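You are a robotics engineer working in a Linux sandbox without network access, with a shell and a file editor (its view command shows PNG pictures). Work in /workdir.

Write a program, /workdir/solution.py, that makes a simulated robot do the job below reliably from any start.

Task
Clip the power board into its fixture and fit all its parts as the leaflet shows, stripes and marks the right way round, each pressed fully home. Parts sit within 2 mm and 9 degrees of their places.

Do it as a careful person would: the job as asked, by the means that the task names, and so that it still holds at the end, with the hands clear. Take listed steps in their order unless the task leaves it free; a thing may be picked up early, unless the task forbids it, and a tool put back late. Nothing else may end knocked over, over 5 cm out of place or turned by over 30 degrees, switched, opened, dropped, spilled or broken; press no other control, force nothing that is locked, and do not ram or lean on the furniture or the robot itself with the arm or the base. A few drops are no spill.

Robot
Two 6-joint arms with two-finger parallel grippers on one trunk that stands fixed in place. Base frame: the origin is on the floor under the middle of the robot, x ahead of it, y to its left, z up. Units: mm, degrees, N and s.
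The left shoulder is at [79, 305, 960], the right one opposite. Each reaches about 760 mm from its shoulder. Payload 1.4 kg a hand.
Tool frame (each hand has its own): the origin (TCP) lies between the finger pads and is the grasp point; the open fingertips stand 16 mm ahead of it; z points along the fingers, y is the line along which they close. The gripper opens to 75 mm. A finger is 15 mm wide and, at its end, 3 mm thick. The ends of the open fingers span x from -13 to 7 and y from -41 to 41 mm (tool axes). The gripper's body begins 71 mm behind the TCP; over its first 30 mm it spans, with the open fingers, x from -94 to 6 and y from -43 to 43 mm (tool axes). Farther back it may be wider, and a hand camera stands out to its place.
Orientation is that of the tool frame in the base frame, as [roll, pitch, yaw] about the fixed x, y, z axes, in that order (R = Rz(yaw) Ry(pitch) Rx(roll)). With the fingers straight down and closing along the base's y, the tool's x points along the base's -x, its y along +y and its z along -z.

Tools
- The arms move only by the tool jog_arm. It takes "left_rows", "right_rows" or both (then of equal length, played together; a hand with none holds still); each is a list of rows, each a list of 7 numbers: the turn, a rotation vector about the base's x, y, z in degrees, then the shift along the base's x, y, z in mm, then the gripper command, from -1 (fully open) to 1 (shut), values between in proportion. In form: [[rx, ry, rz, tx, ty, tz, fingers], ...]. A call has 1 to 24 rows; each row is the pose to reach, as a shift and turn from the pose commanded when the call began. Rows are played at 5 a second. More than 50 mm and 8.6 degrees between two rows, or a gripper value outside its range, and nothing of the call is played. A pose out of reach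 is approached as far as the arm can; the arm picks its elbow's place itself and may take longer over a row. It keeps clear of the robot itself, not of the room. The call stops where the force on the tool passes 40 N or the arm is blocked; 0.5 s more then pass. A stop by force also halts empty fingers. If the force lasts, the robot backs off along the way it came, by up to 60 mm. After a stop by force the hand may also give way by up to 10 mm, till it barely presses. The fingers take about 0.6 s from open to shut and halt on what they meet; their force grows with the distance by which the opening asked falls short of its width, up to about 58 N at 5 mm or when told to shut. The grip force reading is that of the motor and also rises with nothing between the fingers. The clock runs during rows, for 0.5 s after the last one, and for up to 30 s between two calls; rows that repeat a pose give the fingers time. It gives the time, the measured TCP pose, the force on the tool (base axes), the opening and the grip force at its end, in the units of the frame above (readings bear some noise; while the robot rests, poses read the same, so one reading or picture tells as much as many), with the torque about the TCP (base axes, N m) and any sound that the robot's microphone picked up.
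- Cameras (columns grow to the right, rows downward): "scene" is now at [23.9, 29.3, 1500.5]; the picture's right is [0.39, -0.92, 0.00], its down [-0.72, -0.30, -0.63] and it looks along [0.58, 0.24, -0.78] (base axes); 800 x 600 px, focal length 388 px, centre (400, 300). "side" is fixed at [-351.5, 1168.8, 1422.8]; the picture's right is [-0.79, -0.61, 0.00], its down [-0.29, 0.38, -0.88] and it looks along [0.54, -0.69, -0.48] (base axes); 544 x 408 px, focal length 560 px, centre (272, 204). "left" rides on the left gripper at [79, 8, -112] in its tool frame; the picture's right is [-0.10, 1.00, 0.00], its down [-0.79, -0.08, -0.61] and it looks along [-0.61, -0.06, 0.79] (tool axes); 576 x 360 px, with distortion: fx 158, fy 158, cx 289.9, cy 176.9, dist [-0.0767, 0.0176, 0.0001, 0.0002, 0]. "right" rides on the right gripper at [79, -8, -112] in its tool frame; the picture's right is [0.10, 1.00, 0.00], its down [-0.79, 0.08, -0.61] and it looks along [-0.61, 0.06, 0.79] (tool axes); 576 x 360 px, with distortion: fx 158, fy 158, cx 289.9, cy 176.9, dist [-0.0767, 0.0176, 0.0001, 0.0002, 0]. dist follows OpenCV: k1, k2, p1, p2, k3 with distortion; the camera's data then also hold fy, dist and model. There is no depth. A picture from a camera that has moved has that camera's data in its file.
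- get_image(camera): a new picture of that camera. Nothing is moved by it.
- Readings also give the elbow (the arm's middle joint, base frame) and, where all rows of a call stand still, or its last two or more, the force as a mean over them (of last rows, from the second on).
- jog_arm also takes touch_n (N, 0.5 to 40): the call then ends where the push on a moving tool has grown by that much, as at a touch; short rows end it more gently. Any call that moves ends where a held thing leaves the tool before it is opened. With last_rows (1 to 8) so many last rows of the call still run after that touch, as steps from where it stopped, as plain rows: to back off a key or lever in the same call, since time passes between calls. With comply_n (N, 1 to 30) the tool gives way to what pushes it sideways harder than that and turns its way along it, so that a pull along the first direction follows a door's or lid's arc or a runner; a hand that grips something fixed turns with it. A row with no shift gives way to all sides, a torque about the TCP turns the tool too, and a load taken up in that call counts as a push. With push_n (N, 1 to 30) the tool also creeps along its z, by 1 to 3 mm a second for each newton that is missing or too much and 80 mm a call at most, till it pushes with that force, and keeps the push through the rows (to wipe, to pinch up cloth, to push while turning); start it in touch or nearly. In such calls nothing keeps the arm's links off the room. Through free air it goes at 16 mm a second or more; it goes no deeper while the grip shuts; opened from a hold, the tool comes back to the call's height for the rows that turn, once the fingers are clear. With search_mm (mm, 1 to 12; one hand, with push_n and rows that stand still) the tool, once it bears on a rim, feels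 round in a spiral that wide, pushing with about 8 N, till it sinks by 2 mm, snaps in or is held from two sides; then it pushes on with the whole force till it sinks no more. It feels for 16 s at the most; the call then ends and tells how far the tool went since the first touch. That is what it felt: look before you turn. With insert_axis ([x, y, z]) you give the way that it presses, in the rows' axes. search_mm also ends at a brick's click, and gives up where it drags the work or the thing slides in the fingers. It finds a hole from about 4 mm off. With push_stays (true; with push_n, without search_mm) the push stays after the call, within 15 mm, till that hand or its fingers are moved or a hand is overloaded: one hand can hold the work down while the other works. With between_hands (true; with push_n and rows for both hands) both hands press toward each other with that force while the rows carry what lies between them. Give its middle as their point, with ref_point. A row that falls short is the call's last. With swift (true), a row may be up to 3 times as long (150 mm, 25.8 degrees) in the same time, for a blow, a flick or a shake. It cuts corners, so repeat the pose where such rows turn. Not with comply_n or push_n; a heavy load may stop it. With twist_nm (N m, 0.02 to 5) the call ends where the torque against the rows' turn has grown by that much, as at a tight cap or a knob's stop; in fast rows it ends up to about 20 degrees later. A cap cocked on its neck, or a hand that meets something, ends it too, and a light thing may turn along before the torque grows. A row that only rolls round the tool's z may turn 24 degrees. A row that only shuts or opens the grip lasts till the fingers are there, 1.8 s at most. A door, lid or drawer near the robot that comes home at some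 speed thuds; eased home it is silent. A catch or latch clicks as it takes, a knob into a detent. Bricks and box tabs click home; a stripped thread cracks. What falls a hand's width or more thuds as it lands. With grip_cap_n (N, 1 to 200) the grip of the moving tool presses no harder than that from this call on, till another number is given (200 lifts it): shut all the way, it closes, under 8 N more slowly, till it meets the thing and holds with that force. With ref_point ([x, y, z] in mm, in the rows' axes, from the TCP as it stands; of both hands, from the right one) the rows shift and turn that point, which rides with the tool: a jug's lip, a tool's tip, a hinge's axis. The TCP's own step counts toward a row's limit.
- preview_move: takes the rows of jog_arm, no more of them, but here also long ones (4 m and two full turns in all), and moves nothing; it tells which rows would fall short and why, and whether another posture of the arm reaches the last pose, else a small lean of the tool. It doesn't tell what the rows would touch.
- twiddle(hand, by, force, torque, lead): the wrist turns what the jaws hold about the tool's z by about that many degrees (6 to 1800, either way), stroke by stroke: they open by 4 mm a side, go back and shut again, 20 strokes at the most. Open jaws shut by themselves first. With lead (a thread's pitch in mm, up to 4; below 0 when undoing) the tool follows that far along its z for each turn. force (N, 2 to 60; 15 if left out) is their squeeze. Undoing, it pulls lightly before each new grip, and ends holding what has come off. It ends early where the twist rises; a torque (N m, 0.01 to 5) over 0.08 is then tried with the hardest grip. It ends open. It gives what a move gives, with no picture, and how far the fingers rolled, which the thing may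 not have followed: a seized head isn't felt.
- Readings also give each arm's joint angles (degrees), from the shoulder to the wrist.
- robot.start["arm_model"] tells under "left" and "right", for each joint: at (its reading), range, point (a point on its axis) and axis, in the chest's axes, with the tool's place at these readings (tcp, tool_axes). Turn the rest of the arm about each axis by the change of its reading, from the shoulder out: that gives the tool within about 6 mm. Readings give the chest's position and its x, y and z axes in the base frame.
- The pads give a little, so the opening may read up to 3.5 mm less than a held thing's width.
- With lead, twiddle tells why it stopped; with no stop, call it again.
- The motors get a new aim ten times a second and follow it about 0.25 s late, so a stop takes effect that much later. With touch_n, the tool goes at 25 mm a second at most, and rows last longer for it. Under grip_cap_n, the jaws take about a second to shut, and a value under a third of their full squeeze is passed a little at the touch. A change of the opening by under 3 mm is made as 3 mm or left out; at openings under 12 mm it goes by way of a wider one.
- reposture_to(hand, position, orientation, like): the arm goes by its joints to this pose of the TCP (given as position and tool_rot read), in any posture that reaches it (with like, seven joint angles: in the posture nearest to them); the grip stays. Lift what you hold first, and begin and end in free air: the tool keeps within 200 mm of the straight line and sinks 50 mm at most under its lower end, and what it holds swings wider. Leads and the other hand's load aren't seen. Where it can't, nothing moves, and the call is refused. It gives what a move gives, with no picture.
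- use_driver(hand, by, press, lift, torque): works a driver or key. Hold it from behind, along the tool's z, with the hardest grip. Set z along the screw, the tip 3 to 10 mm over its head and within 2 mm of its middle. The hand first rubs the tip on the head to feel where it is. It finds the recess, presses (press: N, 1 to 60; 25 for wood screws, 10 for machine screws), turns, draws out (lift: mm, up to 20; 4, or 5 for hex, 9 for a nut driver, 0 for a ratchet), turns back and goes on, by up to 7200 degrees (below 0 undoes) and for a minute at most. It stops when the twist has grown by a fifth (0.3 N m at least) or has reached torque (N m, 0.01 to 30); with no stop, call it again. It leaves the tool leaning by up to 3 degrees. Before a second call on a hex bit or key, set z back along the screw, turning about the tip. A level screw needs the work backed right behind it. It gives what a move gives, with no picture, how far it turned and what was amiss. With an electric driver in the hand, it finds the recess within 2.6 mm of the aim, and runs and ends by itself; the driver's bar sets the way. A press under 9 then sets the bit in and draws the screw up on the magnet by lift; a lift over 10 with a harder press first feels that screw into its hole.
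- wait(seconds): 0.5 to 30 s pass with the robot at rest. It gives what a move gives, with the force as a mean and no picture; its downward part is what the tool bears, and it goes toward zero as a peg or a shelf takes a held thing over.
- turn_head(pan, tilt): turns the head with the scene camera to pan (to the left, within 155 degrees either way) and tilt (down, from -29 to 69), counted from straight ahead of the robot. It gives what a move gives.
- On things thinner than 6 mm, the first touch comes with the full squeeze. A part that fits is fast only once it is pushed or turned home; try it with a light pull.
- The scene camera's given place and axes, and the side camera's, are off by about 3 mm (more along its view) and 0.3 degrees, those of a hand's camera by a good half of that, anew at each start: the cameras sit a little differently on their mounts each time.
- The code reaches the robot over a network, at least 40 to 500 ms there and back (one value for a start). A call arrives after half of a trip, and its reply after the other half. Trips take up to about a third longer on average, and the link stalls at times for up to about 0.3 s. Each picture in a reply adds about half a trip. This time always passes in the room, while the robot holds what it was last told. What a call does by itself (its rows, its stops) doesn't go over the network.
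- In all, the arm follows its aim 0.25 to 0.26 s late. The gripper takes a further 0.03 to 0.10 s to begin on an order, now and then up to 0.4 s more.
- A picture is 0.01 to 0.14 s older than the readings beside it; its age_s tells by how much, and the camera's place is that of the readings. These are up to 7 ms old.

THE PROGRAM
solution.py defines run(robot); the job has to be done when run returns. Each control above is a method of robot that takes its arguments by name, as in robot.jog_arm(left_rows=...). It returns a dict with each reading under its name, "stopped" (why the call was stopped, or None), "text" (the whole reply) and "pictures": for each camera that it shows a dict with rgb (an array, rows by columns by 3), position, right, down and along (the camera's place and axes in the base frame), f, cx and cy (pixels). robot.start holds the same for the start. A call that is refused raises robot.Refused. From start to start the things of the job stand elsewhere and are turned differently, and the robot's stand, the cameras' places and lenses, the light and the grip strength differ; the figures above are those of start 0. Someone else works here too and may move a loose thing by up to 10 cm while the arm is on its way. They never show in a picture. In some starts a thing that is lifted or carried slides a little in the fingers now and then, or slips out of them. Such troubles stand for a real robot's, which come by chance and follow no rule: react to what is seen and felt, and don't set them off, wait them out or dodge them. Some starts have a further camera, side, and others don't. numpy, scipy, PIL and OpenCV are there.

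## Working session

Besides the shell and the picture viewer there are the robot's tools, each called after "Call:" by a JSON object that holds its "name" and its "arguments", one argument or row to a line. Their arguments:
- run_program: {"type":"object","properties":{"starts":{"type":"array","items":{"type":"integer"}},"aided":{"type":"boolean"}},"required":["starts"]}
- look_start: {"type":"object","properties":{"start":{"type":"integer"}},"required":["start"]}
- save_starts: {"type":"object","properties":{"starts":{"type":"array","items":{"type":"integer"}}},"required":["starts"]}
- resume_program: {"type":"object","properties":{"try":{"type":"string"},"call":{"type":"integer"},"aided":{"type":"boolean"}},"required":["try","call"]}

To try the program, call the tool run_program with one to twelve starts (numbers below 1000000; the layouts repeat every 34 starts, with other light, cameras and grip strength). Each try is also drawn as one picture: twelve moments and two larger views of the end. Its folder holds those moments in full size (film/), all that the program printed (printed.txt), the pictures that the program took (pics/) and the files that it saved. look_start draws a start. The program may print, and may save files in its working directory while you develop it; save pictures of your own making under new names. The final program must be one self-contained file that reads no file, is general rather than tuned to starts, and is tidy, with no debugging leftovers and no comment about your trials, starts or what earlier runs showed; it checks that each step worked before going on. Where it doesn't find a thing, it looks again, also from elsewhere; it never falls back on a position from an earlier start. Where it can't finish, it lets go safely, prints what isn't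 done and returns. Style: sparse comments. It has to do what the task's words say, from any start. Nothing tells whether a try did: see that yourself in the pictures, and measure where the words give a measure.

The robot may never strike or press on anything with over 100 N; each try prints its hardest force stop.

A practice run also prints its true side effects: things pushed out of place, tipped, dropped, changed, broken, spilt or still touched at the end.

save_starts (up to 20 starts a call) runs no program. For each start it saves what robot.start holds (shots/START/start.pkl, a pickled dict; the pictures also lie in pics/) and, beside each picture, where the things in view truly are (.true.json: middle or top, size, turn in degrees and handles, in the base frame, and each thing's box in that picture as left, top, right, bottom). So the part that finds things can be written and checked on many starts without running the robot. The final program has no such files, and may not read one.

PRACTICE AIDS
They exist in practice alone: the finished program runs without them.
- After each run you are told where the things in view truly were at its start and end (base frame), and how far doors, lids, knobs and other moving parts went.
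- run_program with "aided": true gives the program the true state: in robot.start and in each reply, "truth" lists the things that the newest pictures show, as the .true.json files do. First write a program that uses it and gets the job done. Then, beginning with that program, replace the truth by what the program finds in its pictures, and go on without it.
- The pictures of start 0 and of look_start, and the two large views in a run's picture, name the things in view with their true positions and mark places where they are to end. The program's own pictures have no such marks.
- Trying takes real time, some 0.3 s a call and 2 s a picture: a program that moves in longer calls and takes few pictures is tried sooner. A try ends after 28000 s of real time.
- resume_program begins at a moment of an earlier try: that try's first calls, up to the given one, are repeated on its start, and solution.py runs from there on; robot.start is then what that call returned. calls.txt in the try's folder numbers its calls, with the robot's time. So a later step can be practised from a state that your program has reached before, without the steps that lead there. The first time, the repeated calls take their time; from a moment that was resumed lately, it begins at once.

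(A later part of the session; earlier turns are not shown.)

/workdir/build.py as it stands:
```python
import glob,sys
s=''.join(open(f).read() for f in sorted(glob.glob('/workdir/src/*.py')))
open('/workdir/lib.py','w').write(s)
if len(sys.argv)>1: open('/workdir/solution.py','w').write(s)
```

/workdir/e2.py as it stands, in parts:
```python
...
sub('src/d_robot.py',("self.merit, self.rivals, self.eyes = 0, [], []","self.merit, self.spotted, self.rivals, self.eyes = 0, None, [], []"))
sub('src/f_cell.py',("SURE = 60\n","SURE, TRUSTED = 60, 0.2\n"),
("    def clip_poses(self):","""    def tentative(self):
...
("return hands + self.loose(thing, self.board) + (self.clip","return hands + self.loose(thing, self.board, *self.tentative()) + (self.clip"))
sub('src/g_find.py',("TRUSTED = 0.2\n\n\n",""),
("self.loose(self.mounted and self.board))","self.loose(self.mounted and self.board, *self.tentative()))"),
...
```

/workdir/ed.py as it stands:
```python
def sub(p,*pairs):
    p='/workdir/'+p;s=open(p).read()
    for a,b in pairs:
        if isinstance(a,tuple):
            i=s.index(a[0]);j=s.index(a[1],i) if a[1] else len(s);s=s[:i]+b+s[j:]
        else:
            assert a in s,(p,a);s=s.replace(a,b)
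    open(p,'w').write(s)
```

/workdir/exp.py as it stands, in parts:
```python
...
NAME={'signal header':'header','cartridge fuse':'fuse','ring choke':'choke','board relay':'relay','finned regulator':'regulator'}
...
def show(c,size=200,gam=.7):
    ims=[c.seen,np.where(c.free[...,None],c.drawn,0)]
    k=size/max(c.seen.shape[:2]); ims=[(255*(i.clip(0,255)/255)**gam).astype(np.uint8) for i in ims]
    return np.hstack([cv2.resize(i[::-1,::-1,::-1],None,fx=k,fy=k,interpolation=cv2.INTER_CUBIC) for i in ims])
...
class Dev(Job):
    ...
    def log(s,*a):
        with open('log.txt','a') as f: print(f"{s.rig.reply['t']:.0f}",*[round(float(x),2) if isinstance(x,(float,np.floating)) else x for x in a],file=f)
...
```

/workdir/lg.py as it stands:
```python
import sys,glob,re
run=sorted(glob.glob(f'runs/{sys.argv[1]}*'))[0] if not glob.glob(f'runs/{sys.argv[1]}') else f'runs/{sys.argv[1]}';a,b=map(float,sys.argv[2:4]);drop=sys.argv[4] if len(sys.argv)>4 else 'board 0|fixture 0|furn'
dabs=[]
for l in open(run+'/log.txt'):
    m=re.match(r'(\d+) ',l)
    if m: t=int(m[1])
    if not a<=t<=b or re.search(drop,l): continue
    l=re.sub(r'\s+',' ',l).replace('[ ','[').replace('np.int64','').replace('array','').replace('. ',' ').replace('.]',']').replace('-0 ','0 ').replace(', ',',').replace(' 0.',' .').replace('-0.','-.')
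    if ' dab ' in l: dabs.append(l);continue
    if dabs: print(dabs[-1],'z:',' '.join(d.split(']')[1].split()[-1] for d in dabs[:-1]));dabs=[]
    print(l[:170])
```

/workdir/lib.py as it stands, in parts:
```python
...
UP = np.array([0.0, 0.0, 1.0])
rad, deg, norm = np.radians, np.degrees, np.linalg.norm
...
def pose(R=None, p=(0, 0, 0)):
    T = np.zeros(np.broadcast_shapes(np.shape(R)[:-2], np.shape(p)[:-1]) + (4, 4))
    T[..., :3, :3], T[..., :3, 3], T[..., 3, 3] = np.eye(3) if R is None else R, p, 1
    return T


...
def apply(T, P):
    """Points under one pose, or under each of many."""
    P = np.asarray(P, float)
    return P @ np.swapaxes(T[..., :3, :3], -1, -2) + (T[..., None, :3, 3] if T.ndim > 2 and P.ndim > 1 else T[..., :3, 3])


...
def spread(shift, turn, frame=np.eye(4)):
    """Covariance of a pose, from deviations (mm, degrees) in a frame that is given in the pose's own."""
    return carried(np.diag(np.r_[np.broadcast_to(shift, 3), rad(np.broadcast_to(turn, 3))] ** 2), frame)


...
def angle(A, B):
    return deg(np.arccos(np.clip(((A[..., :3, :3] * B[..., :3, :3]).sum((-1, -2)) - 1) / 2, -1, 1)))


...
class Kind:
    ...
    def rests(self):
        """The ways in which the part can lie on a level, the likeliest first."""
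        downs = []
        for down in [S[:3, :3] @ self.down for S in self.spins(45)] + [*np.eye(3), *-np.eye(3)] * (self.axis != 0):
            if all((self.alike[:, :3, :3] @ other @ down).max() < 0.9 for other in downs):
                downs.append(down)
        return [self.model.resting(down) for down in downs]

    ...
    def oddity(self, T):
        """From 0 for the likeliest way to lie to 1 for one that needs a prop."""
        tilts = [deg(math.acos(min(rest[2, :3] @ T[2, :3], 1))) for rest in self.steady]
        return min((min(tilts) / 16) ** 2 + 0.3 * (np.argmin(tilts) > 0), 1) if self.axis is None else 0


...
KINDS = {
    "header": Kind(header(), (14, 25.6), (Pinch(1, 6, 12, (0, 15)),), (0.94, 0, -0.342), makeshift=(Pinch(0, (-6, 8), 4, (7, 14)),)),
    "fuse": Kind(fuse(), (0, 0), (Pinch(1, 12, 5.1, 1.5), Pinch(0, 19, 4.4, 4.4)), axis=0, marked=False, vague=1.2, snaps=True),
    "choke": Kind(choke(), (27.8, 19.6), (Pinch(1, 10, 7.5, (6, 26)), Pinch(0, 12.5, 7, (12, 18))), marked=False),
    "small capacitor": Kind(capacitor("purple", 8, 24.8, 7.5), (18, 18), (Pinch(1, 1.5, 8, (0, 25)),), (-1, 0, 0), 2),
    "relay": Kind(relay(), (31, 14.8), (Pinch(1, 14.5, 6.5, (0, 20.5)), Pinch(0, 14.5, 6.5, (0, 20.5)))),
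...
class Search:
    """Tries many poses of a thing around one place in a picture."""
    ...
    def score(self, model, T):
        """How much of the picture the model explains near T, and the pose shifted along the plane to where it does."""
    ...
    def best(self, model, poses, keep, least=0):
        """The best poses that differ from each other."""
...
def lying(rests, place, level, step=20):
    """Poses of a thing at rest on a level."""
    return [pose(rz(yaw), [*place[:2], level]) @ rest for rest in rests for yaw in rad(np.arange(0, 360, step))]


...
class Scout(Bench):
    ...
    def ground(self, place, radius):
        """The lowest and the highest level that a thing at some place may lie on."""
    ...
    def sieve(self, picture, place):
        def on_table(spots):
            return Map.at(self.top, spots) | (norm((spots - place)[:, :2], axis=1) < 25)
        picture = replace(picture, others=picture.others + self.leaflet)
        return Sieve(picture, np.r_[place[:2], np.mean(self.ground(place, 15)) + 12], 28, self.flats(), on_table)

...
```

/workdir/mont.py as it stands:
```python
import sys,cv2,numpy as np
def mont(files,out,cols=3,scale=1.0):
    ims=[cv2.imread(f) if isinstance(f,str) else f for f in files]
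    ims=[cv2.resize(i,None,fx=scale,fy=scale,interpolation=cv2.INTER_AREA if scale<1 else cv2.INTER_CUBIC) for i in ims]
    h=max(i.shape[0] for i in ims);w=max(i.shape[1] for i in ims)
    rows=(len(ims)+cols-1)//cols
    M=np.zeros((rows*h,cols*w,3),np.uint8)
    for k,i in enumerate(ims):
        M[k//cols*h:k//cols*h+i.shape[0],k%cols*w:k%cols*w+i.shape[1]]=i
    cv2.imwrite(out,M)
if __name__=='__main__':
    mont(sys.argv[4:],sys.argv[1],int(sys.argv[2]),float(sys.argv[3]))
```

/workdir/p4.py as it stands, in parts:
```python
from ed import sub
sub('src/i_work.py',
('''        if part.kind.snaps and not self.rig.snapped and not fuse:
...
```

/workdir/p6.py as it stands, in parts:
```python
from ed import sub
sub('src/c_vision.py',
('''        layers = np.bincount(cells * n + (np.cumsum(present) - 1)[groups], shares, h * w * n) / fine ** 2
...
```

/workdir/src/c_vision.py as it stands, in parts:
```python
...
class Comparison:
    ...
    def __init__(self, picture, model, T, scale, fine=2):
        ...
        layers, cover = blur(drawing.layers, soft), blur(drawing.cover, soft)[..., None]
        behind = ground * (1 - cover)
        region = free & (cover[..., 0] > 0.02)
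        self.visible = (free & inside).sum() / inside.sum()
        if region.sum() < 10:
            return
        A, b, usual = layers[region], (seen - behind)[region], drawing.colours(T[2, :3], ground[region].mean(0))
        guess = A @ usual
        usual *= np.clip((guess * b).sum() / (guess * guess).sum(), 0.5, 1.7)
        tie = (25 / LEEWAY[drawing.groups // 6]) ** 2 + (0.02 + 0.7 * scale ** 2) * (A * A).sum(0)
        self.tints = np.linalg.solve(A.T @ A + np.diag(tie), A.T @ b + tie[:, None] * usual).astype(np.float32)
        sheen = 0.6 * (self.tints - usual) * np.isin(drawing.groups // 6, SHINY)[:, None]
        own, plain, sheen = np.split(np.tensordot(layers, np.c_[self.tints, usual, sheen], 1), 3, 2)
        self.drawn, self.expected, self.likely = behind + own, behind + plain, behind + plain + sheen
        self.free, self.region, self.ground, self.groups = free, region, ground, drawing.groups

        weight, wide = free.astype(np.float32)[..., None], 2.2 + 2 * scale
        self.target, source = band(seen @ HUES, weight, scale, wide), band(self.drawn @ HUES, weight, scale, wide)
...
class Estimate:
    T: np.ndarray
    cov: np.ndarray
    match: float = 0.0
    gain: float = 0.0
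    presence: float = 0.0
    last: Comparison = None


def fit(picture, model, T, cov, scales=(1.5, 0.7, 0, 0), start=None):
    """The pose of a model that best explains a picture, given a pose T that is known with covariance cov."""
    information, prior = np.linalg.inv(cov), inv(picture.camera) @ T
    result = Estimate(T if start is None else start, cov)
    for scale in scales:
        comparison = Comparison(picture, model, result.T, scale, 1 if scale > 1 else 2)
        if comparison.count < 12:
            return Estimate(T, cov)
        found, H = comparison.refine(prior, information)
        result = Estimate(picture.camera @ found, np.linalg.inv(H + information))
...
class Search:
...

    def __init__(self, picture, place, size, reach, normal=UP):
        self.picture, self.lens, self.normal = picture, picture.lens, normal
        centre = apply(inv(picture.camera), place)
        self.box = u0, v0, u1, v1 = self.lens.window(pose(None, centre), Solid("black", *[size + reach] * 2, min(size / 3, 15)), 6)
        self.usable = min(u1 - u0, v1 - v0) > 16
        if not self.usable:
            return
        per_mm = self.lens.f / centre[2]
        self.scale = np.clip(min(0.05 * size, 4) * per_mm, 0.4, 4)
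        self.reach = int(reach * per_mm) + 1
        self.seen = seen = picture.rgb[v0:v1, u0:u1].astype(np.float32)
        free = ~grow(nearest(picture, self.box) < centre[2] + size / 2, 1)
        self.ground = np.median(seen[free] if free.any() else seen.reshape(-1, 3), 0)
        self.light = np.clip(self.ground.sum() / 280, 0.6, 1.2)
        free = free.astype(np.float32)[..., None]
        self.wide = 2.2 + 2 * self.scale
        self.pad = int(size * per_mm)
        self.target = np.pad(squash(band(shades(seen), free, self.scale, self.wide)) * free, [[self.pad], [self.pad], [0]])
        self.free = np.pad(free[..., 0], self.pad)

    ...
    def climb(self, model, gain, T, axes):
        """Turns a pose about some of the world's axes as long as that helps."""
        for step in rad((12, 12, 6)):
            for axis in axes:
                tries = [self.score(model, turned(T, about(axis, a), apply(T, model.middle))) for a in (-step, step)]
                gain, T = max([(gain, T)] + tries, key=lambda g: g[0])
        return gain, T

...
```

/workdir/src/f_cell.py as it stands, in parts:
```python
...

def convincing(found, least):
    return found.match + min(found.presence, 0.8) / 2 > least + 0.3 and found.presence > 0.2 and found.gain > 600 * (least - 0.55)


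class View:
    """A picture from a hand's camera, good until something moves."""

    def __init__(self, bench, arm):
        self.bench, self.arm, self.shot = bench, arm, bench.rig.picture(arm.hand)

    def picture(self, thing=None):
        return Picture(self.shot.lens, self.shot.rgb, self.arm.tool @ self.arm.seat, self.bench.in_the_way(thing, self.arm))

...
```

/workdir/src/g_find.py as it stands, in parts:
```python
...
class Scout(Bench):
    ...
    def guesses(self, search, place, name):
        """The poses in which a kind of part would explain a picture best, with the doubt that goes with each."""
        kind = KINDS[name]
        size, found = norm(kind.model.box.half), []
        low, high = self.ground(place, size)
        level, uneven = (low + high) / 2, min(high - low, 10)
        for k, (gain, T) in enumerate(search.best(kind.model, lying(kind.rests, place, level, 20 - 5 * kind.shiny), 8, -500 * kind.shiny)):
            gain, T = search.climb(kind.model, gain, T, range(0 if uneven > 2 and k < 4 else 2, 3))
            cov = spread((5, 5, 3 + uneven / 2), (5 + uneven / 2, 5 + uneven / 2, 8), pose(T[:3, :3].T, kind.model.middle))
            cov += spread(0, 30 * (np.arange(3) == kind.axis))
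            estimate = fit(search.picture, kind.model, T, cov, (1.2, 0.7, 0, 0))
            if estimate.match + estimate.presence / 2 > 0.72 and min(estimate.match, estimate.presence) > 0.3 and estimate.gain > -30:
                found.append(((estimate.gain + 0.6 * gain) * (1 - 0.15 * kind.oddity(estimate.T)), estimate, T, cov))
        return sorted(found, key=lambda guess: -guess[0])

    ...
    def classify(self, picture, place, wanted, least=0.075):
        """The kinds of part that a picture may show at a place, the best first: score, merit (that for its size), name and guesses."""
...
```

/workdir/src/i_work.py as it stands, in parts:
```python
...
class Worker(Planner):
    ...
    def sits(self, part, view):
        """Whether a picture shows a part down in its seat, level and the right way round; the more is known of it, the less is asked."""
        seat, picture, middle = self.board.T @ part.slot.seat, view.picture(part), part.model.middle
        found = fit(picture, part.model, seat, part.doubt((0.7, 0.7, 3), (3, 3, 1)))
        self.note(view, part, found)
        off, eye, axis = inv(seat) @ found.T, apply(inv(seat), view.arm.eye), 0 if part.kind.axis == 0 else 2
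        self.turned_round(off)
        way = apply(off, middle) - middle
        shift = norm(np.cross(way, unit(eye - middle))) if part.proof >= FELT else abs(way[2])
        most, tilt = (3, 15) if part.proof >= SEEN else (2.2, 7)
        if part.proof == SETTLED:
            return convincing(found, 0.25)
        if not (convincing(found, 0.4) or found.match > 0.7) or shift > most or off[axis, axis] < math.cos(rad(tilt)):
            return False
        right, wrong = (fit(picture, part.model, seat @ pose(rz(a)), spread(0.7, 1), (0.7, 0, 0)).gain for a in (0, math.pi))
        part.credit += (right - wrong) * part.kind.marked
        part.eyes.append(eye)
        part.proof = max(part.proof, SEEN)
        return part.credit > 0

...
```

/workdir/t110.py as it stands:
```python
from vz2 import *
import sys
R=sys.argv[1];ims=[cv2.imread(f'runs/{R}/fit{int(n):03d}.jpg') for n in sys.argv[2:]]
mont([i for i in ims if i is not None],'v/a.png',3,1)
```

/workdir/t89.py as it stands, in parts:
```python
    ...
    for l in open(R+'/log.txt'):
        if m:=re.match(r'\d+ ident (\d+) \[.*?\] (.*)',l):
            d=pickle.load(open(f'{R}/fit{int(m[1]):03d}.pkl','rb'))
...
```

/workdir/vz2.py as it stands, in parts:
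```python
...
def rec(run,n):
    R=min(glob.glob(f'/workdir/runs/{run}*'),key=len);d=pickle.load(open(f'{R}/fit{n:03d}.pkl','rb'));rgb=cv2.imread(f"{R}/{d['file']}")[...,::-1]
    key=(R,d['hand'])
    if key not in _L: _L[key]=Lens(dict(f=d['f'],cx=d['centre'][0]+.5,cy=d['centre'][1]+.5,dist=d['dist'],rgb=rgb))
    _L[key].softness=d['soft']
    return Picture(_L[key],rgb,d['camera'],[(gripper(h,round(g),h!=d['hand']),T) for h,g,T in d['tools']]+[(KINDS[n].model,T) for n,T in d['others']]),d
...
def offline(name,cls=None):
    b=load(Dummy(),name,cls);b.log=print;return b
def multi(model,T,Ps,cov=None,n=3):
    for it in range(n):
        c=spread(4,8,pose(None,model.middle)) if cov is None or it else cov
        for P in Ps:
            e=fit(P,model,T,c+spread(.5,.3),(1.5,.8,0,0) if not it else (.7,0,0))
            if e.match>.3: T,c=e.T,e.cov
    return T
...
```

View /workdir/v/a.png

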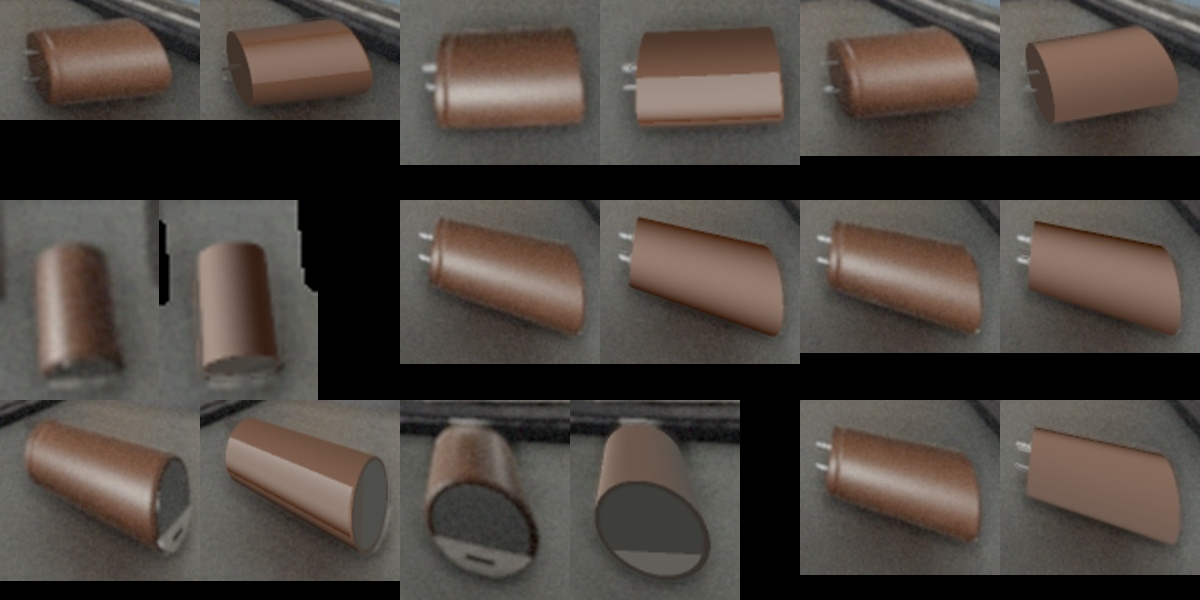

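```bash
cd /workdir && for r in runs/049_start*/; do echo $r $(grep '==' $r/log.txt | tail -1) pics $(ls $r/pics | grep -c png) $(( $(stat -c %Y $r/log.txt) - $(stat -c %Y $r/state0.pkl) )); done; python lg.py 049_start140 90 1300 'board 0|fixture 0|furn|weigh' | grep -v 'ident.*\] $' | cut -c1-110 | head -50
```

```text
runs/049_start137/ 2626 == end call 1534 cpu 459 MB 262 pics 396 6374
runs/049_start138/ 4166 == 20 fit the large capacitor call 1622 cpu 1580 MB 288 pics 525 9497
runs/049_start140/ 3132 == end call 1407 cpu 1108 MB 284 pics 392 7516
runs/049_start141/ 4488 == end call 2093 cpu 882 MB 271 pics 561 9470
runs/049_start142/ 1786 == 17 fit the transformer call 895 cpu 294 MB 276 pics 578 9550
runs/049_start143/ 1394 == 16 fit the three-way terminal call 672 cpu 291 MB 231 pics 594 9073
runs/049_start144/ 3798 == 20 fit the large capacitor call 1633 cpu 784 MB 301 pics 478 9507
runs/049_start147/ 3462 == end call 1618 cpu 892 MB 288 pics 463 7560
runs/049_start148/ 3016 == end call 1582 cpu 471 MB 274 pics 422 7622
runs/049_start149/ 103 == 1 empty the fixture call 45 cpu 42 MB 213 pics 116 2936
runs/049_start150/ 3382 == end call 1694 cpu 693 MB 275 pics 460 8512
runs/049_start151/ 3060 == 19 fit the large capacitor call 1523 cpu 615 MB 265 pics 522 9518
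93 ident 18 [413.2 -58.6] fuse 310 M0.26 m0.87 p0.87 | header 296 M0.18 m0.68 p0.63 | 
110 ident 19 [470.8 98.4] large ca 1757 M0.26 m0.66 p0.74 | 
128 ident 20 [417.2 37.4] small ca 337 M0.22 m0.77 p0.82 | 
128 == 1 empty the fixture call 46 cpu 63 MB 229 
147 see 21 l large cap .23 -272 .06 [0 0 0 0 0 0] |T -3 -3 -1 y-1 t0 
147 see 22 l large cap .23 -231 .12 [0 0 0 0 0 0] |T -3 -3 -1 y-1 t0 
147 ident 23 [465.8 94.9] large ca 1674 M0.22 m0.62 p0.86 | four-way 625 M0.14 m0.69 p0.57 | 
169 see 24 l large cap .47 -112 .69 [0 0 0 0 0 0] |T -2 0 -2 y0 t-2 
169 see 25 l large cap .48 -114 .69 [0 0 0 0 0 0] |T -2 0 -2 y0 t-2 
169 ident 26 [462.6 94.6] large ca 958 M0.14 m0.62 p0.67 | 
184 see 27 l large cap .59 55 .81 [-1 0 -1 3 -1 0] |T -5 -3 -2 y-6 t2 
194 see 28 l large cap .19 -170 -.01 [0 0 0 0 0 0] |T 46 -12 -2 y16 t2 
194 see 29 l large cap .2 -169 -.01 [0 0 0 0 0 0] |T 46 -12 -2 y16 t2 
198 see 30 l large cap .19 -517 -.15 [0 0 0 0 0 0] |T 46 -12 -2 y16 t2 
198 see 31 l large cap .2 -516 -.16 [0 0 0 0 0 0] |T 46 -12 -2 y16 t2 
214 see 33 l large cap .15 -491 -.14 [0 0 0 0 0 0] |T 46 -12 -2 y16 t2 
214 see 34 l large cap .15 -493 -.14 [0 0 0 0 0 0] |T 46 -12 -2 y16 t2 
214 TROUBLE the large capacitor is not where it was @set_aside.pick.check 
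232 see 36 l small cap .66 79 .27 [0 0 0 0 0 0] |T -2 1 -1 y176 t-2 
232 see 37 l small cap .65 77 .26 [0 0 0 0 0 0] |T -2 1 -1 y176 t-2 
232 ident 38 [413.1 38.8] small ca 586 M0.24 m0.69 p0.82 | 
248 see 39 l small cap .76 149 .66 [-1 -1 0 0 -1 3] |T 0 1 -1 y-177 t1 
257 see 40 l small cap .77 59 .6 [0 0 0 0 0 0] |T 0 1 -1 y-178 t1 
258 see 41 l small cap .69 20 .48 [0 0 0 -1 0 1] |T 0 1 -1 y-178 t1 
262 seize left True 14.7 16 [-.2 -.3 0 -.1 .1 0 ] 
264 see 42 l small cap .79 23 .68 [-1 1 1 5 3 3] |T -2 1 -1 y-4 t-5 
274 see 43 l small cap .77 59 .38 [-2 -2 2 -4 3 -4] |T -2 2 0 y-180 t-2 
286 see 44 r small cap .73 161 .31 [1 0 -1 1 -1 -6] |T -1 1 -1 y179 t-2 
292 see 45 r small cap .55 104 .65 [1 0 2 -1 3 -9] |T 0 -2 -1 y179 t2 
299 see 46 r small cap .65 201 .51 [0 0 0 0 0 3] |T -1 -2 -1 y-179 t2 
305 see 47 r small cap .75 66 .81 [0 0 1 1 -1 -4] |T -1 -1 -1 y-179 t2 
311 see 48 r small cap .65 84 .76 [0 0 0 0 0 -1] |T -1 -2 -1 y-179 t2 
313 see 49 r small cap .69 97 .82 [0 0 0 0 0 -1] |T -1 -2 -1 y-179 t2 
318 seize right True 14.7 16 [-1.2 -.9 0 0 0 0 ] 
319 see 50 r small cap .82 70 .77 [0 1 1 2 1 0] |T 0 -1 -1 y-177 t4 
330 see 51 r small cap .76 9 .42 [-2 -1 -1 2 1 -8] |T -1 0 0 y-178 t2 
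342 see 52 l small cap .6 143 .85 [0 0 0 3 -1 0] |T -1 0 0 y21 t3 
349 see 53 l small cap .75 203 .81 [1 0 2 -2 4 8] |T 1 1 0 y-1 t4 
356 see 54 l small cap .56 86 .85 [-1 0 -1 1 -4 0] |T 0 1 0 y3 t4 
370 see 55 r fuse .84 305 .94 [-8 -7 4 0 0 1] |T 0 -2 -1 y0 t0 
385 see 56 r fuse .92 200 .95 [-1 0 0 0 0 1] |T 0 -1 -1 y1 t0 
388 see 57 r fuse .9 203 .94 [0 0 0 0 0 0] |T 0 -1 -1 y1 t0 
392 seize right True 36.9 38 [0.4 0 0 0 -.2 0 ] 
394 see 58 r fuse .79 137 .86 [0 1 1 0 0 0] |T 0 -1 0 y1 t0 
404 see 59 r fuse .78 86 .91 [2 -2 0 0 -1 -1] |T -1 0 0 y0 t1 
416 see 60 l fuse .7 277 .95 [-1 0 0 0 -1 2] |T -1 0 0 y2 t1 
424 ident 63 [415.1 105.9] large ca 766 M0.21 m0.62 p0.78 | 
600 see 76 l large cap .39 7 .5 [0 0 0 0 0 0] |T -1 0 0 y-9 t-5 
600 see 77 l large cap .39 5 .5 [0 0 0 0 0 0] |T -1 0 0 y-9 t-5 
616 see 79 l large cap .38 -23 .47 [0 0 0 0 0 0] |T -1 0 0 y-9 t-5 
```

```bash
cd /workdir && python lg.py 049_start149 60 5000 'board 0|fixture 0|furn|weigh' | grep -v 'ident.*\] $' | cut -c1-130 | head -75
```

```text
76 ident 16 [537.3 -311 ] large ca 1242 M0.30 m0.63 p0.95 | four-way 763 M0.25 m0.60 p0.81 | 
92 belongs 
103 == 1 empty the fixture call 45 cpu 42 MB 213 
116 see 19 r large cap .66 171 .95 [1 1 1 2 -3 2] |T 2 -1 -4 y3 t-1 
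120 see 20 r large cap .81 255 .82 [1 0 -1 0 -1 1] |T 1 -2 -3 y0 t0 
131 see 21 r large cap .91 200 .81 [0 -1 1 -1 0 0] |T 1 -1 -3 y-1 t0 
132 see 22 r large cap .93 217 .81 [0 0 0 0 0 0] |T 1 -1 -3 y-1 t0 
135 seize right True 23.4 25 [0 -.7 0 .2 0 0 ] 
136 see 23 r large cap .85 134 .85 [0 0 0 0 -1 0] |T 1 -1 -3 y-5 t2 
147 see 24 r large cap .67 179 .89 [0 -1 0 0 0 -9] |T 0 -1 0 y180 t0 
155 see 25 r large cap .68 265 .87 [0 0 1 0 1 0] |T -1 -1 0 y-179 t0 
162 ident 28 [517.4 -364.4] header 307 M0.18 m0.64 p0.44 | 
173 ident 29 [517.4 -364.4] header 392 M0.28 m0.64 p0.44 | fuse 280 M0.26 m0.90 p0.75 | 
173 ident 30 [517.4 -364.4] header 153 M0.11 m0.44 p0.82 | fuse 90 M0.09 m0.60 p0.61 | 
198 see 31 r header .5 35 -.17 [0 0 0 0 0 0] |T 95 85 13 y29 t-49 
198 see 32 r header .51 42 -.18 [0 0 0 0 0 0] |T 95 85 13 y29 t-49 
207 see 34 r header .55 137 -.34 [0 0 0 0 0 0] |T 95 85 13 y29 t-49 
207 see 35 r header .55 136 -.31 [0 0 0 0 0 0] |T 95 85 13 y29 t-49 
207 TROUBLE the header is not where it was @attempt.clear_fixture.check 
217 see 37 r header .33 -52 .36 [0 0 0 0 0 0] |T 93 72 7 y-126 t-53 
217 see 38 r header .33 -40 .36 [0 0 0 0 0 0] |T 93 72 7 y-126 t-53 
217 ident 39 [489 -357.9] header 314 M0.13 m0.60 p0.58 | 
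233 see 40 r header .66 619 .41 [-3 6 0 8 6 3] |T 98 78 8 y-124 t-57 
239 see 41 r header .65 290 .38 [2 0 1 0 -4 -9] |T 96 79 8 y-134 t-60 
247 see 42 r header .64 92 .31 [0 0 0 0 0 0] |T 96 79 8 y-134 t-60 
247 see 43 r header .62 93 .14 [0 0 0 0 0 0] |T 96 79 8 y-134 t-60 
253 see 44 r header .49 81 -.26 [0 0 0 0 0 0] |T 97 77 8 y46 t-60 
253 see 45 r header .48 74 -.25 [0 0 0 0 0 0] |T 97 77 8 y46 t-60 
253 ident 46 [492.2 -351.1] header 210 M0.09 m0.56 p0.54 | fuse 337 M0.19 m0.70 p0.65 | 
270 see 47 r header .39 59 -.14 [0 0 0 0 0 0] |T 122 75 6 y-161 t-9 
270 see 48 r header .39 69 -.12 [0 0 0 0 0 0] |T 122 75 6 y-161 t-9 
283 see 50 r header .39 76 .01 [0 0 0 0 0 0] |T 122 74 7 y19 t-9 
283 see 51 r header .39 79 -.02 [0 0 0 0 0 0] |T 122 74 7 y19 t-9 
283 TROUBLE the header is not where it was @set_aside.pick.check 
298 see 53 r fuse .51 65 .29 [0 0 0 0 0 0] |T -119 -37 11 y16 t9 
298 see 54 r fuse .75 7 -.23 [0 0 0 0 0 0] |T -119 -37 11 y16 t9 
316 see 56 r fuse .81 20 -.08 [0 0 0 0 0 0] |T -119 -37 11 y16 t9 
316 see 57 r fuse .82 38 -.2 [0 0 0 0 0 0] |T -119 -37 11 y16 t9 
316 ident 58 [497.4 -395.2] regulato 2689 M0.37 m0.69 p0.43 | 
316 TROUBLE the fuse is not where it was @attempt.clear_fixture.check 
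353 ident 62 [489.1 -373.2] header 391 M0.23 m0.66 p0.58 | 
391 belongs 
419 ident 69 [562.4 -183.7] fuse 120 M0.10 m0.89 p0.67 | 
429 belongs 
508 ident 78 [458.8 -274 ] header 377 M0.21 m0.67 p0.74 | 
519 belongs 
575 belongs 
594 belongs 
621 belongs 
621 belongs 
635 see 88 r header .6 273 .64 [-2 -5 1 -2 -5 0] |T 97 80 9 y54 t-66 
639 see 89 r header .61 436 .38 [0 0 0 0 0 0] |T 97 80 9 y54 t-66 
639 see 90 r header .56 330 .06 [0 0 0 0 0 0] |T 97 80 9 y54 t-66 
649 see 92 r header .56 361 .1 [0 0 0 0 0 0] |T 97 80 9 y54 t-66 
649 see 93 r header .51 -61 .08 [0 0 0 0 0 0] |T 97 80 9 y54 t-66 
649 TROUBLE the header is not where it was @attempt.clear_fixture.check 
661 see 95 r fuse .9 130 .72 [-1 -1 0 0 -8 -4] |T -62 182 24 y105 t14 
668 see 96 r fuse .93 106 .64 [-4 0 1 0 -1 2] |T -65 184 24 y107 t14 
669 see 97 r fuse .91 103 .59 [-1 0 0 0 0 0] |T -65 184 24 y106 t15 
673 seize right False 24.2 0 [0 0 0 0 0 0] 
675 TROUBLE the fuse is not where it was @clear_fixture.set_aside.pick 
691 belongs 
691 ident 101 [510.7 -373.1] header 125 M0.08 m0.81 p0.49 | regulato 2066 M0.39 m0.97 p0.47 | 
720 see 104 r regulator .74 1185 .02 [0 0 0 0 0 0] |T 0 2 -4 y0 t4 
720 see 105 r regulator .74 1161 .03 [0 0 0 0 0 0] |T 0 2 -4 y0 t4 
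720 ident 106 [503.6 -354.8] fuse 150 M0.13 m0.60 p0.39 | 
738 see 107 r regulator .73 1114 -.15 [0 0 0 0 0 0] |T 0 2 -4 y0 t4 
738 see 108 r regulator .73 1128 -.14 [0 0 0 0 0 0] |T 0 2 -4 y0 t4 
738 ident 109 [503.6 -354.8] fuse 144 M0.10 m0.70 p0.60 | 
738 TROUBLE the regulator is not where it was @attempt.clear_fixture.check 
761 belongs 
761 ident 112 [516.7 -365.8] header 184 M0.11 m0.61 p0.46 | 
774 ident 113 [516.7 -365.8] header 73 M0.07 m0.50 p0.64 | fuse 111 M0.15 m0.55 p0.75 | 
812 ident 116 [486.6 -357.3] header 86 M0.05 m0.54 p0.55 | 
824 ident 117 [486.6 -357.3] header 72 M0.04 m0.58 p0.64 | 
```

```bash
cd /workdir && rm -f v/*; python t110.py 049_start149 29 40 58 88 96 101 104 107 62; cp v/a.png v/b.png;  python t110.py 049_start140 21 24 27 76 79 63
```

```text
(no output)
```

View /workdir/v/b.png

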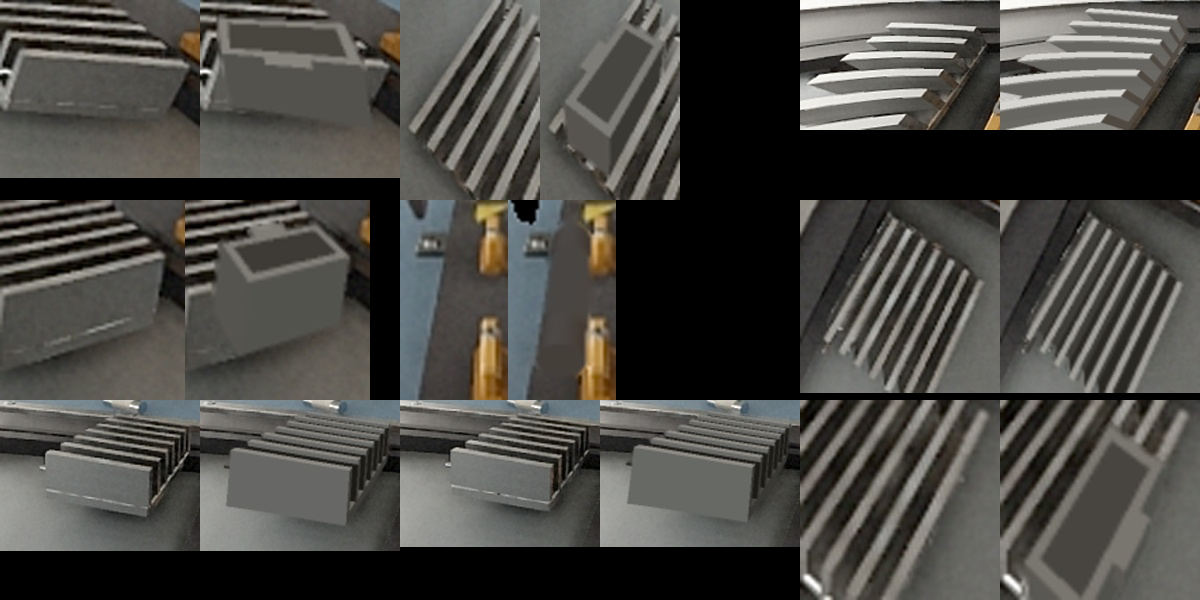

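```bash
cd /workdir && cat > e_.py <<'E'
from ed import sub
sub('src/c_vision.py',
('''        usual *= np.clip((guess * b).sum() / (guess * guess).sum(), 0.5, 1.7)
''','''        self.light = (guess * b).sum() / (guess * guess).sum()
        usual *= np.clip(self.light, 0.5, 1.7)
'''))
E
python e_.py; python build.py; cat > t111.py <<'E'
from vz2 import *
import re,collections,random
out=collections.defaultdict(list)
for R in sorted(glob.glob('runs/049_start*/')):
    L=[m for l in open(R+'log.txt') if (m:=re.search(r'see (\d+) \w (header|fuse) (\S+) (\S+) (\S+) .*\|T (\S+) (\S+) (\S+)',l))]
    for m in L:
        P,r=rec(R[5:-1],int(m[1]));k=KINDS[m[2]]
        if float(m[3])<.45: continue
        e=fit(P,k.model,r['T'],spread(.7,1),(0,))
        if e.last:
            ok=norm([float(x) for x in m.groups()[5:]])<8
            out[m[2],ok,bool(r['held'])].append((e.last.light,np.median(P.rgb.reshape(-1,3).sum(1)),e.presence))
for k,v in sorted(out.items()):
    v=np.array(v);print(k,len(v),np.percentile(v[:,0],(0,3,10,30,50,90,100)).round(2).tolist())
E
python t111.py
```

```text
('fuse', np.False_, False) 24 [0.24, 0.26, 0.28, 0.29, 0.35, 0.42, 0.45]
('fuse', np.False_, True) 5 [0.61, 0.61, 0.61, 0.63, 0.73, 0.78, 0.82]
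('fuse', np.True_, False) 249 [0.35, 0.6, 0.74, 0.9, 1.01, 1.23, 1.5]
('fuse', np.True_, True) 171 [0.15, 0.49, 0.65, 0.81, 0.9, 1.42, 1.64]
('header', np.False_, False) 31 [0.27, 0.27, 0.3, 0.34, 0.46, 0.79, 0.9]
('header', np.False_, True) 1 [0.62, 0.62, 0.62, 0.62, 0.62, 0.62, 0.62]
('header', np.True_, False) 176 [0.48, 0.55, 0.65, 0.77, 0.87, 1.26, 1.7]
('header', np.True_, True) 152 [0.28, 0.44, 0.57, 0.73, 1.03, 1.7, 1.9]
```

```bash
cd /workdir && cat > e_.py <<'E'
from ed import sub
sub('src/c_vision.py',
('''    last: Comparison = None

''','''    last: Comparison = None

    @property
    def striking(self):
        """So many edges match that the colours don't matter."""
        return self.match > 0.62 and self.gain > 800

    def convincing(self, least, presence=0.2):
        edges = self.gain > 600 * (least - 0.55) or self.presence > least + 0.15
        return self.striking or edges and self.match + min(self.presence, 0.8) / 2 > least + 0.3 and self.presence > presence

'''))
sub('src/f_cell.py',
(('def convincing(found, least):','class View:'),''),
('convincing(found, least)','found.convincing(least)'))
sub('src/i_work.py',('convincing(found, 0.25)','found.convincing(0.25)'),('convincing(found, 0.4)','found.convincing(0.4)'))
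sub('src/g_find.py',
('''            if estimate.match + estimate.presence / 2 > 0.72 and min(estimate.match, estimate.presence) > 0.3 and estimate.gain > -30:
''','''            plausible = estimate.match + estimate.presence / 2 > 0.72 and min(estimate.match, estimate.presence) > 0.3
            if estimate.striking or plausible and estimate.last.light > 0.47 and (estimate.gain > -30 or estimate.presence > 0.6):
'''))
sub('src/c_vision.py',('least, presence=0.2):','least):'),('self.presence > presence','self.presence > 0.2'))
E
python e_.py; python build.py; cat > t112.py <<'E'
from vz2 import *
import re
def go1(R,ns,mounted):
    st=sorted(glob.glob(f'runs/{R}/state*.pkl'),key=lambda f:int(f.split('state')[1][:-4]))
    b=offline(st[7 if mounted else 1][5:-4]);b.identified=lambda *a:0;b.log=lambda *a:0;b.duds=[]
    old={int(m[1]):m[2] for l in open(f'runs/{R}/log.txt') if (m:=re.search(r'ident (\d+) \[.*?\] (.*)',l))}
    for n in ns:
        P,r=rec(R,n);P.others=P.others[:2];t0=time.process_time()
        f=b.classify(P,r['place'],list(KINDS))
        t=min((t for t in r['true'] if NAME.get(t['name'],t['name']) in KINDS),key=lambda t:norm((r['place']-t['centre'])[:2]))
        print(R[-3:],n,t['name'][:12],int(norm((r['place']-t['centre'])[:2])),'|',*[f"{nm[:6]} {sc:.0f} M{m:.2f}" for sc,m,nm,g in f],'| was',re.sub(r' m\S+ p\S+ \|','',old[n])[:40],int(time.process_time()-t0),flush=True)
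for a in sys.argv[1:]:
    R,ns=a.split(':');go1('049_start'+R.strip('m'),map(int,ns.split(',')),R[-1]=='m')
E
(python t112.py 149:28,29,39,46,62,69,78,106,109,112,113,116 > /tmp/a1 &  python t112.py 138:19,27,30,33,34,52,55,58,75,78,81,37 > /tmp/a2; wait); cat /tmp/a1 /tmp/a2
```

```text
149 28 finned regul 9 | regula 582 M0.11 header 307 M0.18 fuse 124 M0.10 | was header 307 M0.18 9
149 29 finned regul 9 | header 392 M0.28 fuse 280 M0.26 | was header 392 M0.28 fuse 280 M0.26 10
149 39 finned regul 23 | | was header 314 M0.13 14
149 46 finned regul 20 | header 350 M0.15 fuse 337 M0.19 | was header 210 M0.09 fuse 337 M0.19 12
149 62 finned regul 28 | header 391 M0.23 | was header 391 M0.23 8
149 69 large capaci 137 | | was fuse 120 M0.10 8
149 78 finned regul 97 | header 377 M0.21 | was header 377 M0.21 8
149 106 finned regul 8 | fuse 150 M0.13 | was fuse 150 M0.13 17
149 109 finned regul 8 | fuse 144 M0.10 | was fuse 144 M0.10 17
149 112 finned regul 10 | regula 1121 M0.20 header 306 M0.18 | was header 184 M0.11 9
149 113 finned regul 10 | header 122 M0.12 fuse 111 M0.15 | was header 73 M0.07 fuse 111 M0.15 8
149 116 finned regul 25 | header 240 M0.15 | was header 86 M0.05 8Traceback (most recent call last):
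  File "/workdir/t112.py", line 13, in <module>
    R,ns=a.split(':');go1('049_start'+R.strip('m'),map(int,ns.split(',')),R[-1]=='m')
                      ~~~^^^^^^^^^^^^^^^^^^^^^^^^^^^^^^^^^^^^^^^^^^^^^^^^^^^^^^^^^^^^
  File "/workdir/t112.py", line 11, in go1
    print(R[-3:],n,t['name'][:12],int(norm((r['place']-t['centre'])[:2])),'|',*[f"{nm[:6]} {sc:.0f} M{m:.2f}" for sc,m,nm,g in f],'| was',re.sub(r' m\S+ p\S+ \|','',old[n])[:40],int(time.process_time()-t0),flush=True)
                                                                                                                                                                     ~~~^^^
KeyError: 19
```

```bash
cd /workdir && sed -i 's/\\\[\.\*?\\\] (\.\*)/\\[.*?\\] ?(.*)/' t112.py; (python t112.py 138:19,27,30,33,34,52,55,58,75,78,81,37 > /tmp/a2 &) ; cat > t113.py <<'E'
from vz2 import *
R='049_start149'
b=offline(R+'/state45');b.log=lambda *a:0
k=KINDS['regulator'];m=k.model
Ps=[rec(R,n) for n in (28,29,39,46,62,78,101,106,109,112,113,116)]
for P,r in Ps: P.others=P.others[:2]
T=multi(m,rec(R,104)[1]['T'],[P for P,r in Ps],n=2);print(T,k.oddity(T))
ims=[]
for P,r in Ps:
    s=b.sieve(P,r['place']);e=fit(P,m,T,spread(2,2,pose(None,m.middle)),(1,.7,0,0))
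    low,high=b.ground(r['place'],28)
    c=s.best(m,lying(k.rests,r['place'],(low+high)/2,15),8,-500)
    print(f'{e.match:.2f} {e.gain:.0f} p{e.presence:.2f} l{e.last.light:.2f} sieve',int(s.score(m,e.T)[0]),'edges',int(Search(P,apply(T,m.middle),30,28).score(m,e.T)[0]),low,high,[(int(g),int(angle(t,T))) for g,t in c])
    ims.append(np.hstack([show(e.last,150),show(type('c',(),dict(seen=e.last.seen,free=e.last.free,drawn=e.last.expected)),150)[:,-150:]]))
mont(ims,'v/a.png',3,1)
E
rm -f v/*; python t113.py; sleep 20; cat /tmp/a2
```

```text
[[   0.8   -0.1   -0.6  515.9]
 [  -0.6    0.1   -0.8 -342.7]
 [   0.1    1.    -0.   752.7]
 [   0.     0.     0.     1. ]] 0.177647967214452
0.93 2099 p0.49 l0.94 sieve 63 edges 381 741.0 755.0 [(-16, 120), (-28, 169), (-64, 127), (-72, 112), (-88, 89), (-90, 83), (-96, 175), (-103, 10)]
0.91 1915 p0.57 l1.07 sieve -179 edges 32 741.0 755.0 [(-109, 110), (-115, 113), (-118, 67), (-124, 98), (-125, 95), (-126, 174), (-127, 93), (-133, 142)]
0.92 1735 p0.56 l0.85 sieve -276 edges 66 741.0 749.5 [(-163, 128), (-169, 90), (-180, 103), (-183, 9), (-187, 173), (-200, 136), (-211, 38), (-215, 102)]
0.93 2963 p0.55 l1.02 sieve 172 edges 578 741.0 741.0 [(38, 96), (37, 9), (21, 162), (18, 173), (10, 90), (-4, 179), (-26, 130), (-32, 112)]
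0.91 2423 p0.60 l0.81 sieve 63 edges 225 741.0 751.0 [(13, 83), (4, 149), (3, 94), (2, 96), (1, 120), (-6, 96), (-7, 171), (-11, 145)]
0.95 638 p0.42 l0.83 sieve -12 edges 62 741.0 751.0 [(254, 96), (243, 175), (196, 120), (192, 127), (102, 175), (98, 89), (71, 83), (46, 9)]
0.97 2140 p0.58 l0.90 sieve 51 edges 341 741.0 755.0 [(-21, 175), (-25, 83), (-25, 9), (-28, 173), (-34, 112), (-34, 96), (-41, 175), (-43, 120)]
0.86 1713 p0.37 l1.00 sieve -207 edges 121 741.0 751.0 [(-167, 173), (-173, 149), (-174, 158), (-185, 98), (-191, 22), (-235, 140), (-237, 169), (-240, 90)]
0.86 1668 p0.33 l1.02 sieve -212 edges 138 741.0 751.0 [(-181, 158), (-193, 149), (-193, 173), (-197, 22), (-204, 98), (-223, 176), (-236, 140), (-244, 169)]
0.94 2019 p0.48 l0.87 sieve 43 edges 348 741.0 755.0 [(-23, 120), (-48, 169), (-70, 127), (-78, 112), (-99, 83), (-100, 173), (-102, 120), (-103, 89)]
0.95 1184 p0.72 l1.29 sieve 17 edges 92 741.0 755.0 [(-37, 98), (-38, 22), (-40, 158), (-42, 104), (-45, 164), (-49, 90), (-53, 129), (-53, 170)]
0.88 1725 p0.68 l1.00 sieve -89 edges 93 741.0 749.5 [(-17, 120), (-29, 120), (-48, 149), (-54, 179), (-54, 90), (-63, 96), (-63, 175), (-67, 94)]
138 19 large capaci 1 | large  2074 M0.28 | was  19
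138 27 large capaci 1 | large  2036 M0.31 | was  19
```

View /workdir/v/a.png

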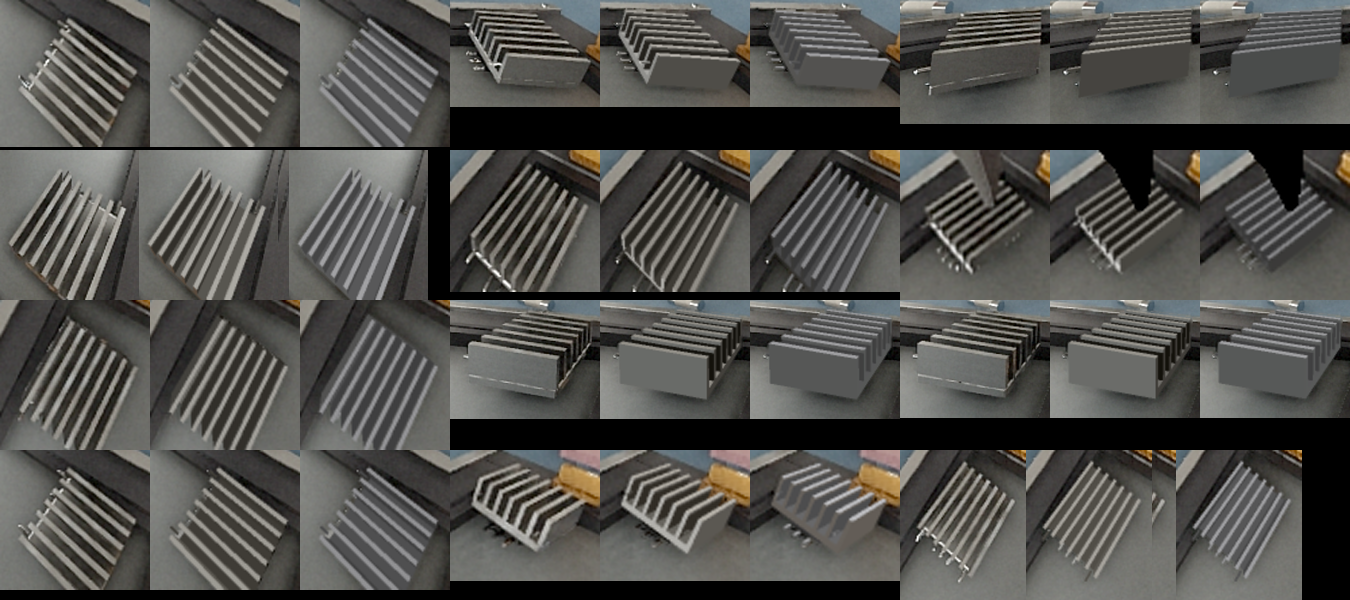

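```bash
cd /workdir && cat /tmp/a2; cat > e_.py <<'E'
from ed import sub
sub('src/c_vision.py',
('size, reach, normal=UP):','size, reach, normal=UP, grain=0.05):'),
('min(0.05 * size, 4) * per_mm','min(grain * size, 4) * per_mm'))
E
python e_.py; python build.py; cat > t114.py <<'E'
from vz2 import *
R='049_start149'
b=offline(R+'/state45');b.log=lambda *a:0
k=KINDS['regulator'];m=k.model
Ps=[rec(R,n) for n in (28,29,39,46,62,101,106,112,113,116)]
for P,r in Ps: P.others=P.others[:2]
T=multi(m,rec(R,104)[1]['T'],[P for P,r in Ps],n=2)
for P,r in Ps:
  low,high=b.ground(r['place'],28);o=[]
  for grain in (.02,.03):
    t0=time.process_time()
    s=Search(P,np.r_[r['place'][:2],(low+high)/2+12],30,28,grain=grain)
    c=s.best(m,lying(k.rests[:1],r['place'],low,8),2,-500)
    for g,t in c:
        g2,t=s.climb(m,g,t,range(3))
        e=fit(P,m,t,spread(5,8,pose(None,m.middle)),(1.2,.7,0,0))
        o.append(f'{g:.0f}>{g2:.0f} a{angle(e.T,T):.0f} d{norm(e.T[:3,3]-T[:3,3]):.0f} {e.match:.2f} {e.gain:.0f} p{e.presence:.1f};')
    o.append(f't{time.process_time()-t0:.1f} |')
  print(*o)
E
python t114.py
```

```text
138 19 large capaci 1 | large  2074 M0.28 | was  19
138 27 large capaci 1 | large  2036 M0.31 | was  19
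138 30 large capaci 1 | large  2074 M0.31 | was  19
371>990 a4 d2 0.95 2174 p0.5; 331>774 a180 d38 0.86 1578 p0.2; t0.7 | 320>850 a4 d2 0.95 2174 p0.5; 246>708 a180 d38 0.86 1595 p0.2; t0.8 |
107>107 a178 d50 0.26 30 p0.3; 68>537 a6 d7 0.81 1281 p0.4; t0.7 | 48>284 a6 d7 0.81 1281 p0.4; 48>277 a176 d46 0.81 1239 p0.4; t0.9 |
233>233 a3 d7 0.89 1579 p0.4; 154>210 a180 d41 0.93 1715 p0.6; t1.3 | 55>78 a157 d76 0.34 -191 p0.4; 47>80 a18 d49 0.41 -27 p0.5; t0.9 |
1332>1665 a6 d2 0.91 2928 p0.6; 1029>1802 a180 d39 0.92 2901 p0.5; t1.2 | 1143>1427 a6 d2 0.92 2929 p0.6; 905>1561 a180 d39 0.90 2719 p0.5; t1.2 |
669>1281 a7 d4 0.92 2351 p0.6; 553>1249 a180 d42 0.92 2340 p0.5; t0.8 | 529>989 a5 d3 0.90 2333 p0.6; 473>993 a180 d42 0.92 2340 p0.5; t0.8 |
931>1323 a180 d39 0.98 2138 p0.6; 836>1080 a1 d1 0.97 2102 p0.5; t0.7 | 743>1034 a180 d39 0.98 2138 p0.6; 674>859 a1 d1 0.97 2102 p0.5; t0.7 |
300>300 a179 d38 0.63 820 p0.1; 233>233 a1 d3 0.65 952 p0.2; t1.3 | 120>249 a176 d35 0.78 1189 p0.2; 96>156 a3 d8 0.55 777 p0.2; t1.3 |
395>954 a4 d2 0.95 2120 p0.5; 293>948 a180 d39 0.93 1966 p0.5; t0.8 | 338>763 a7 d2 0.94 2079 p0.5; 242>590 a180 d39 0.88 1586 p0.1; t0.8 |
137>153 a1 d17 0.67 397 p0.4; 125>376 a179 d41 0.95 1177 p0.7; t0.5 | 99>180 a3 d11 0.76 640 p0.5; 86>373 a180 d41 0.95 1186 p0.8; t0.5 |
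522>744 a13 d6 0.88 1548 p0.6; 379>791 a180 d42 0.88 1496 p0.6; t0.7 | 353>526 a13 d6 0.88 1548 p0.6; 270>563 a180 d42 0.88 1496 p0.6; t0.8 |
```

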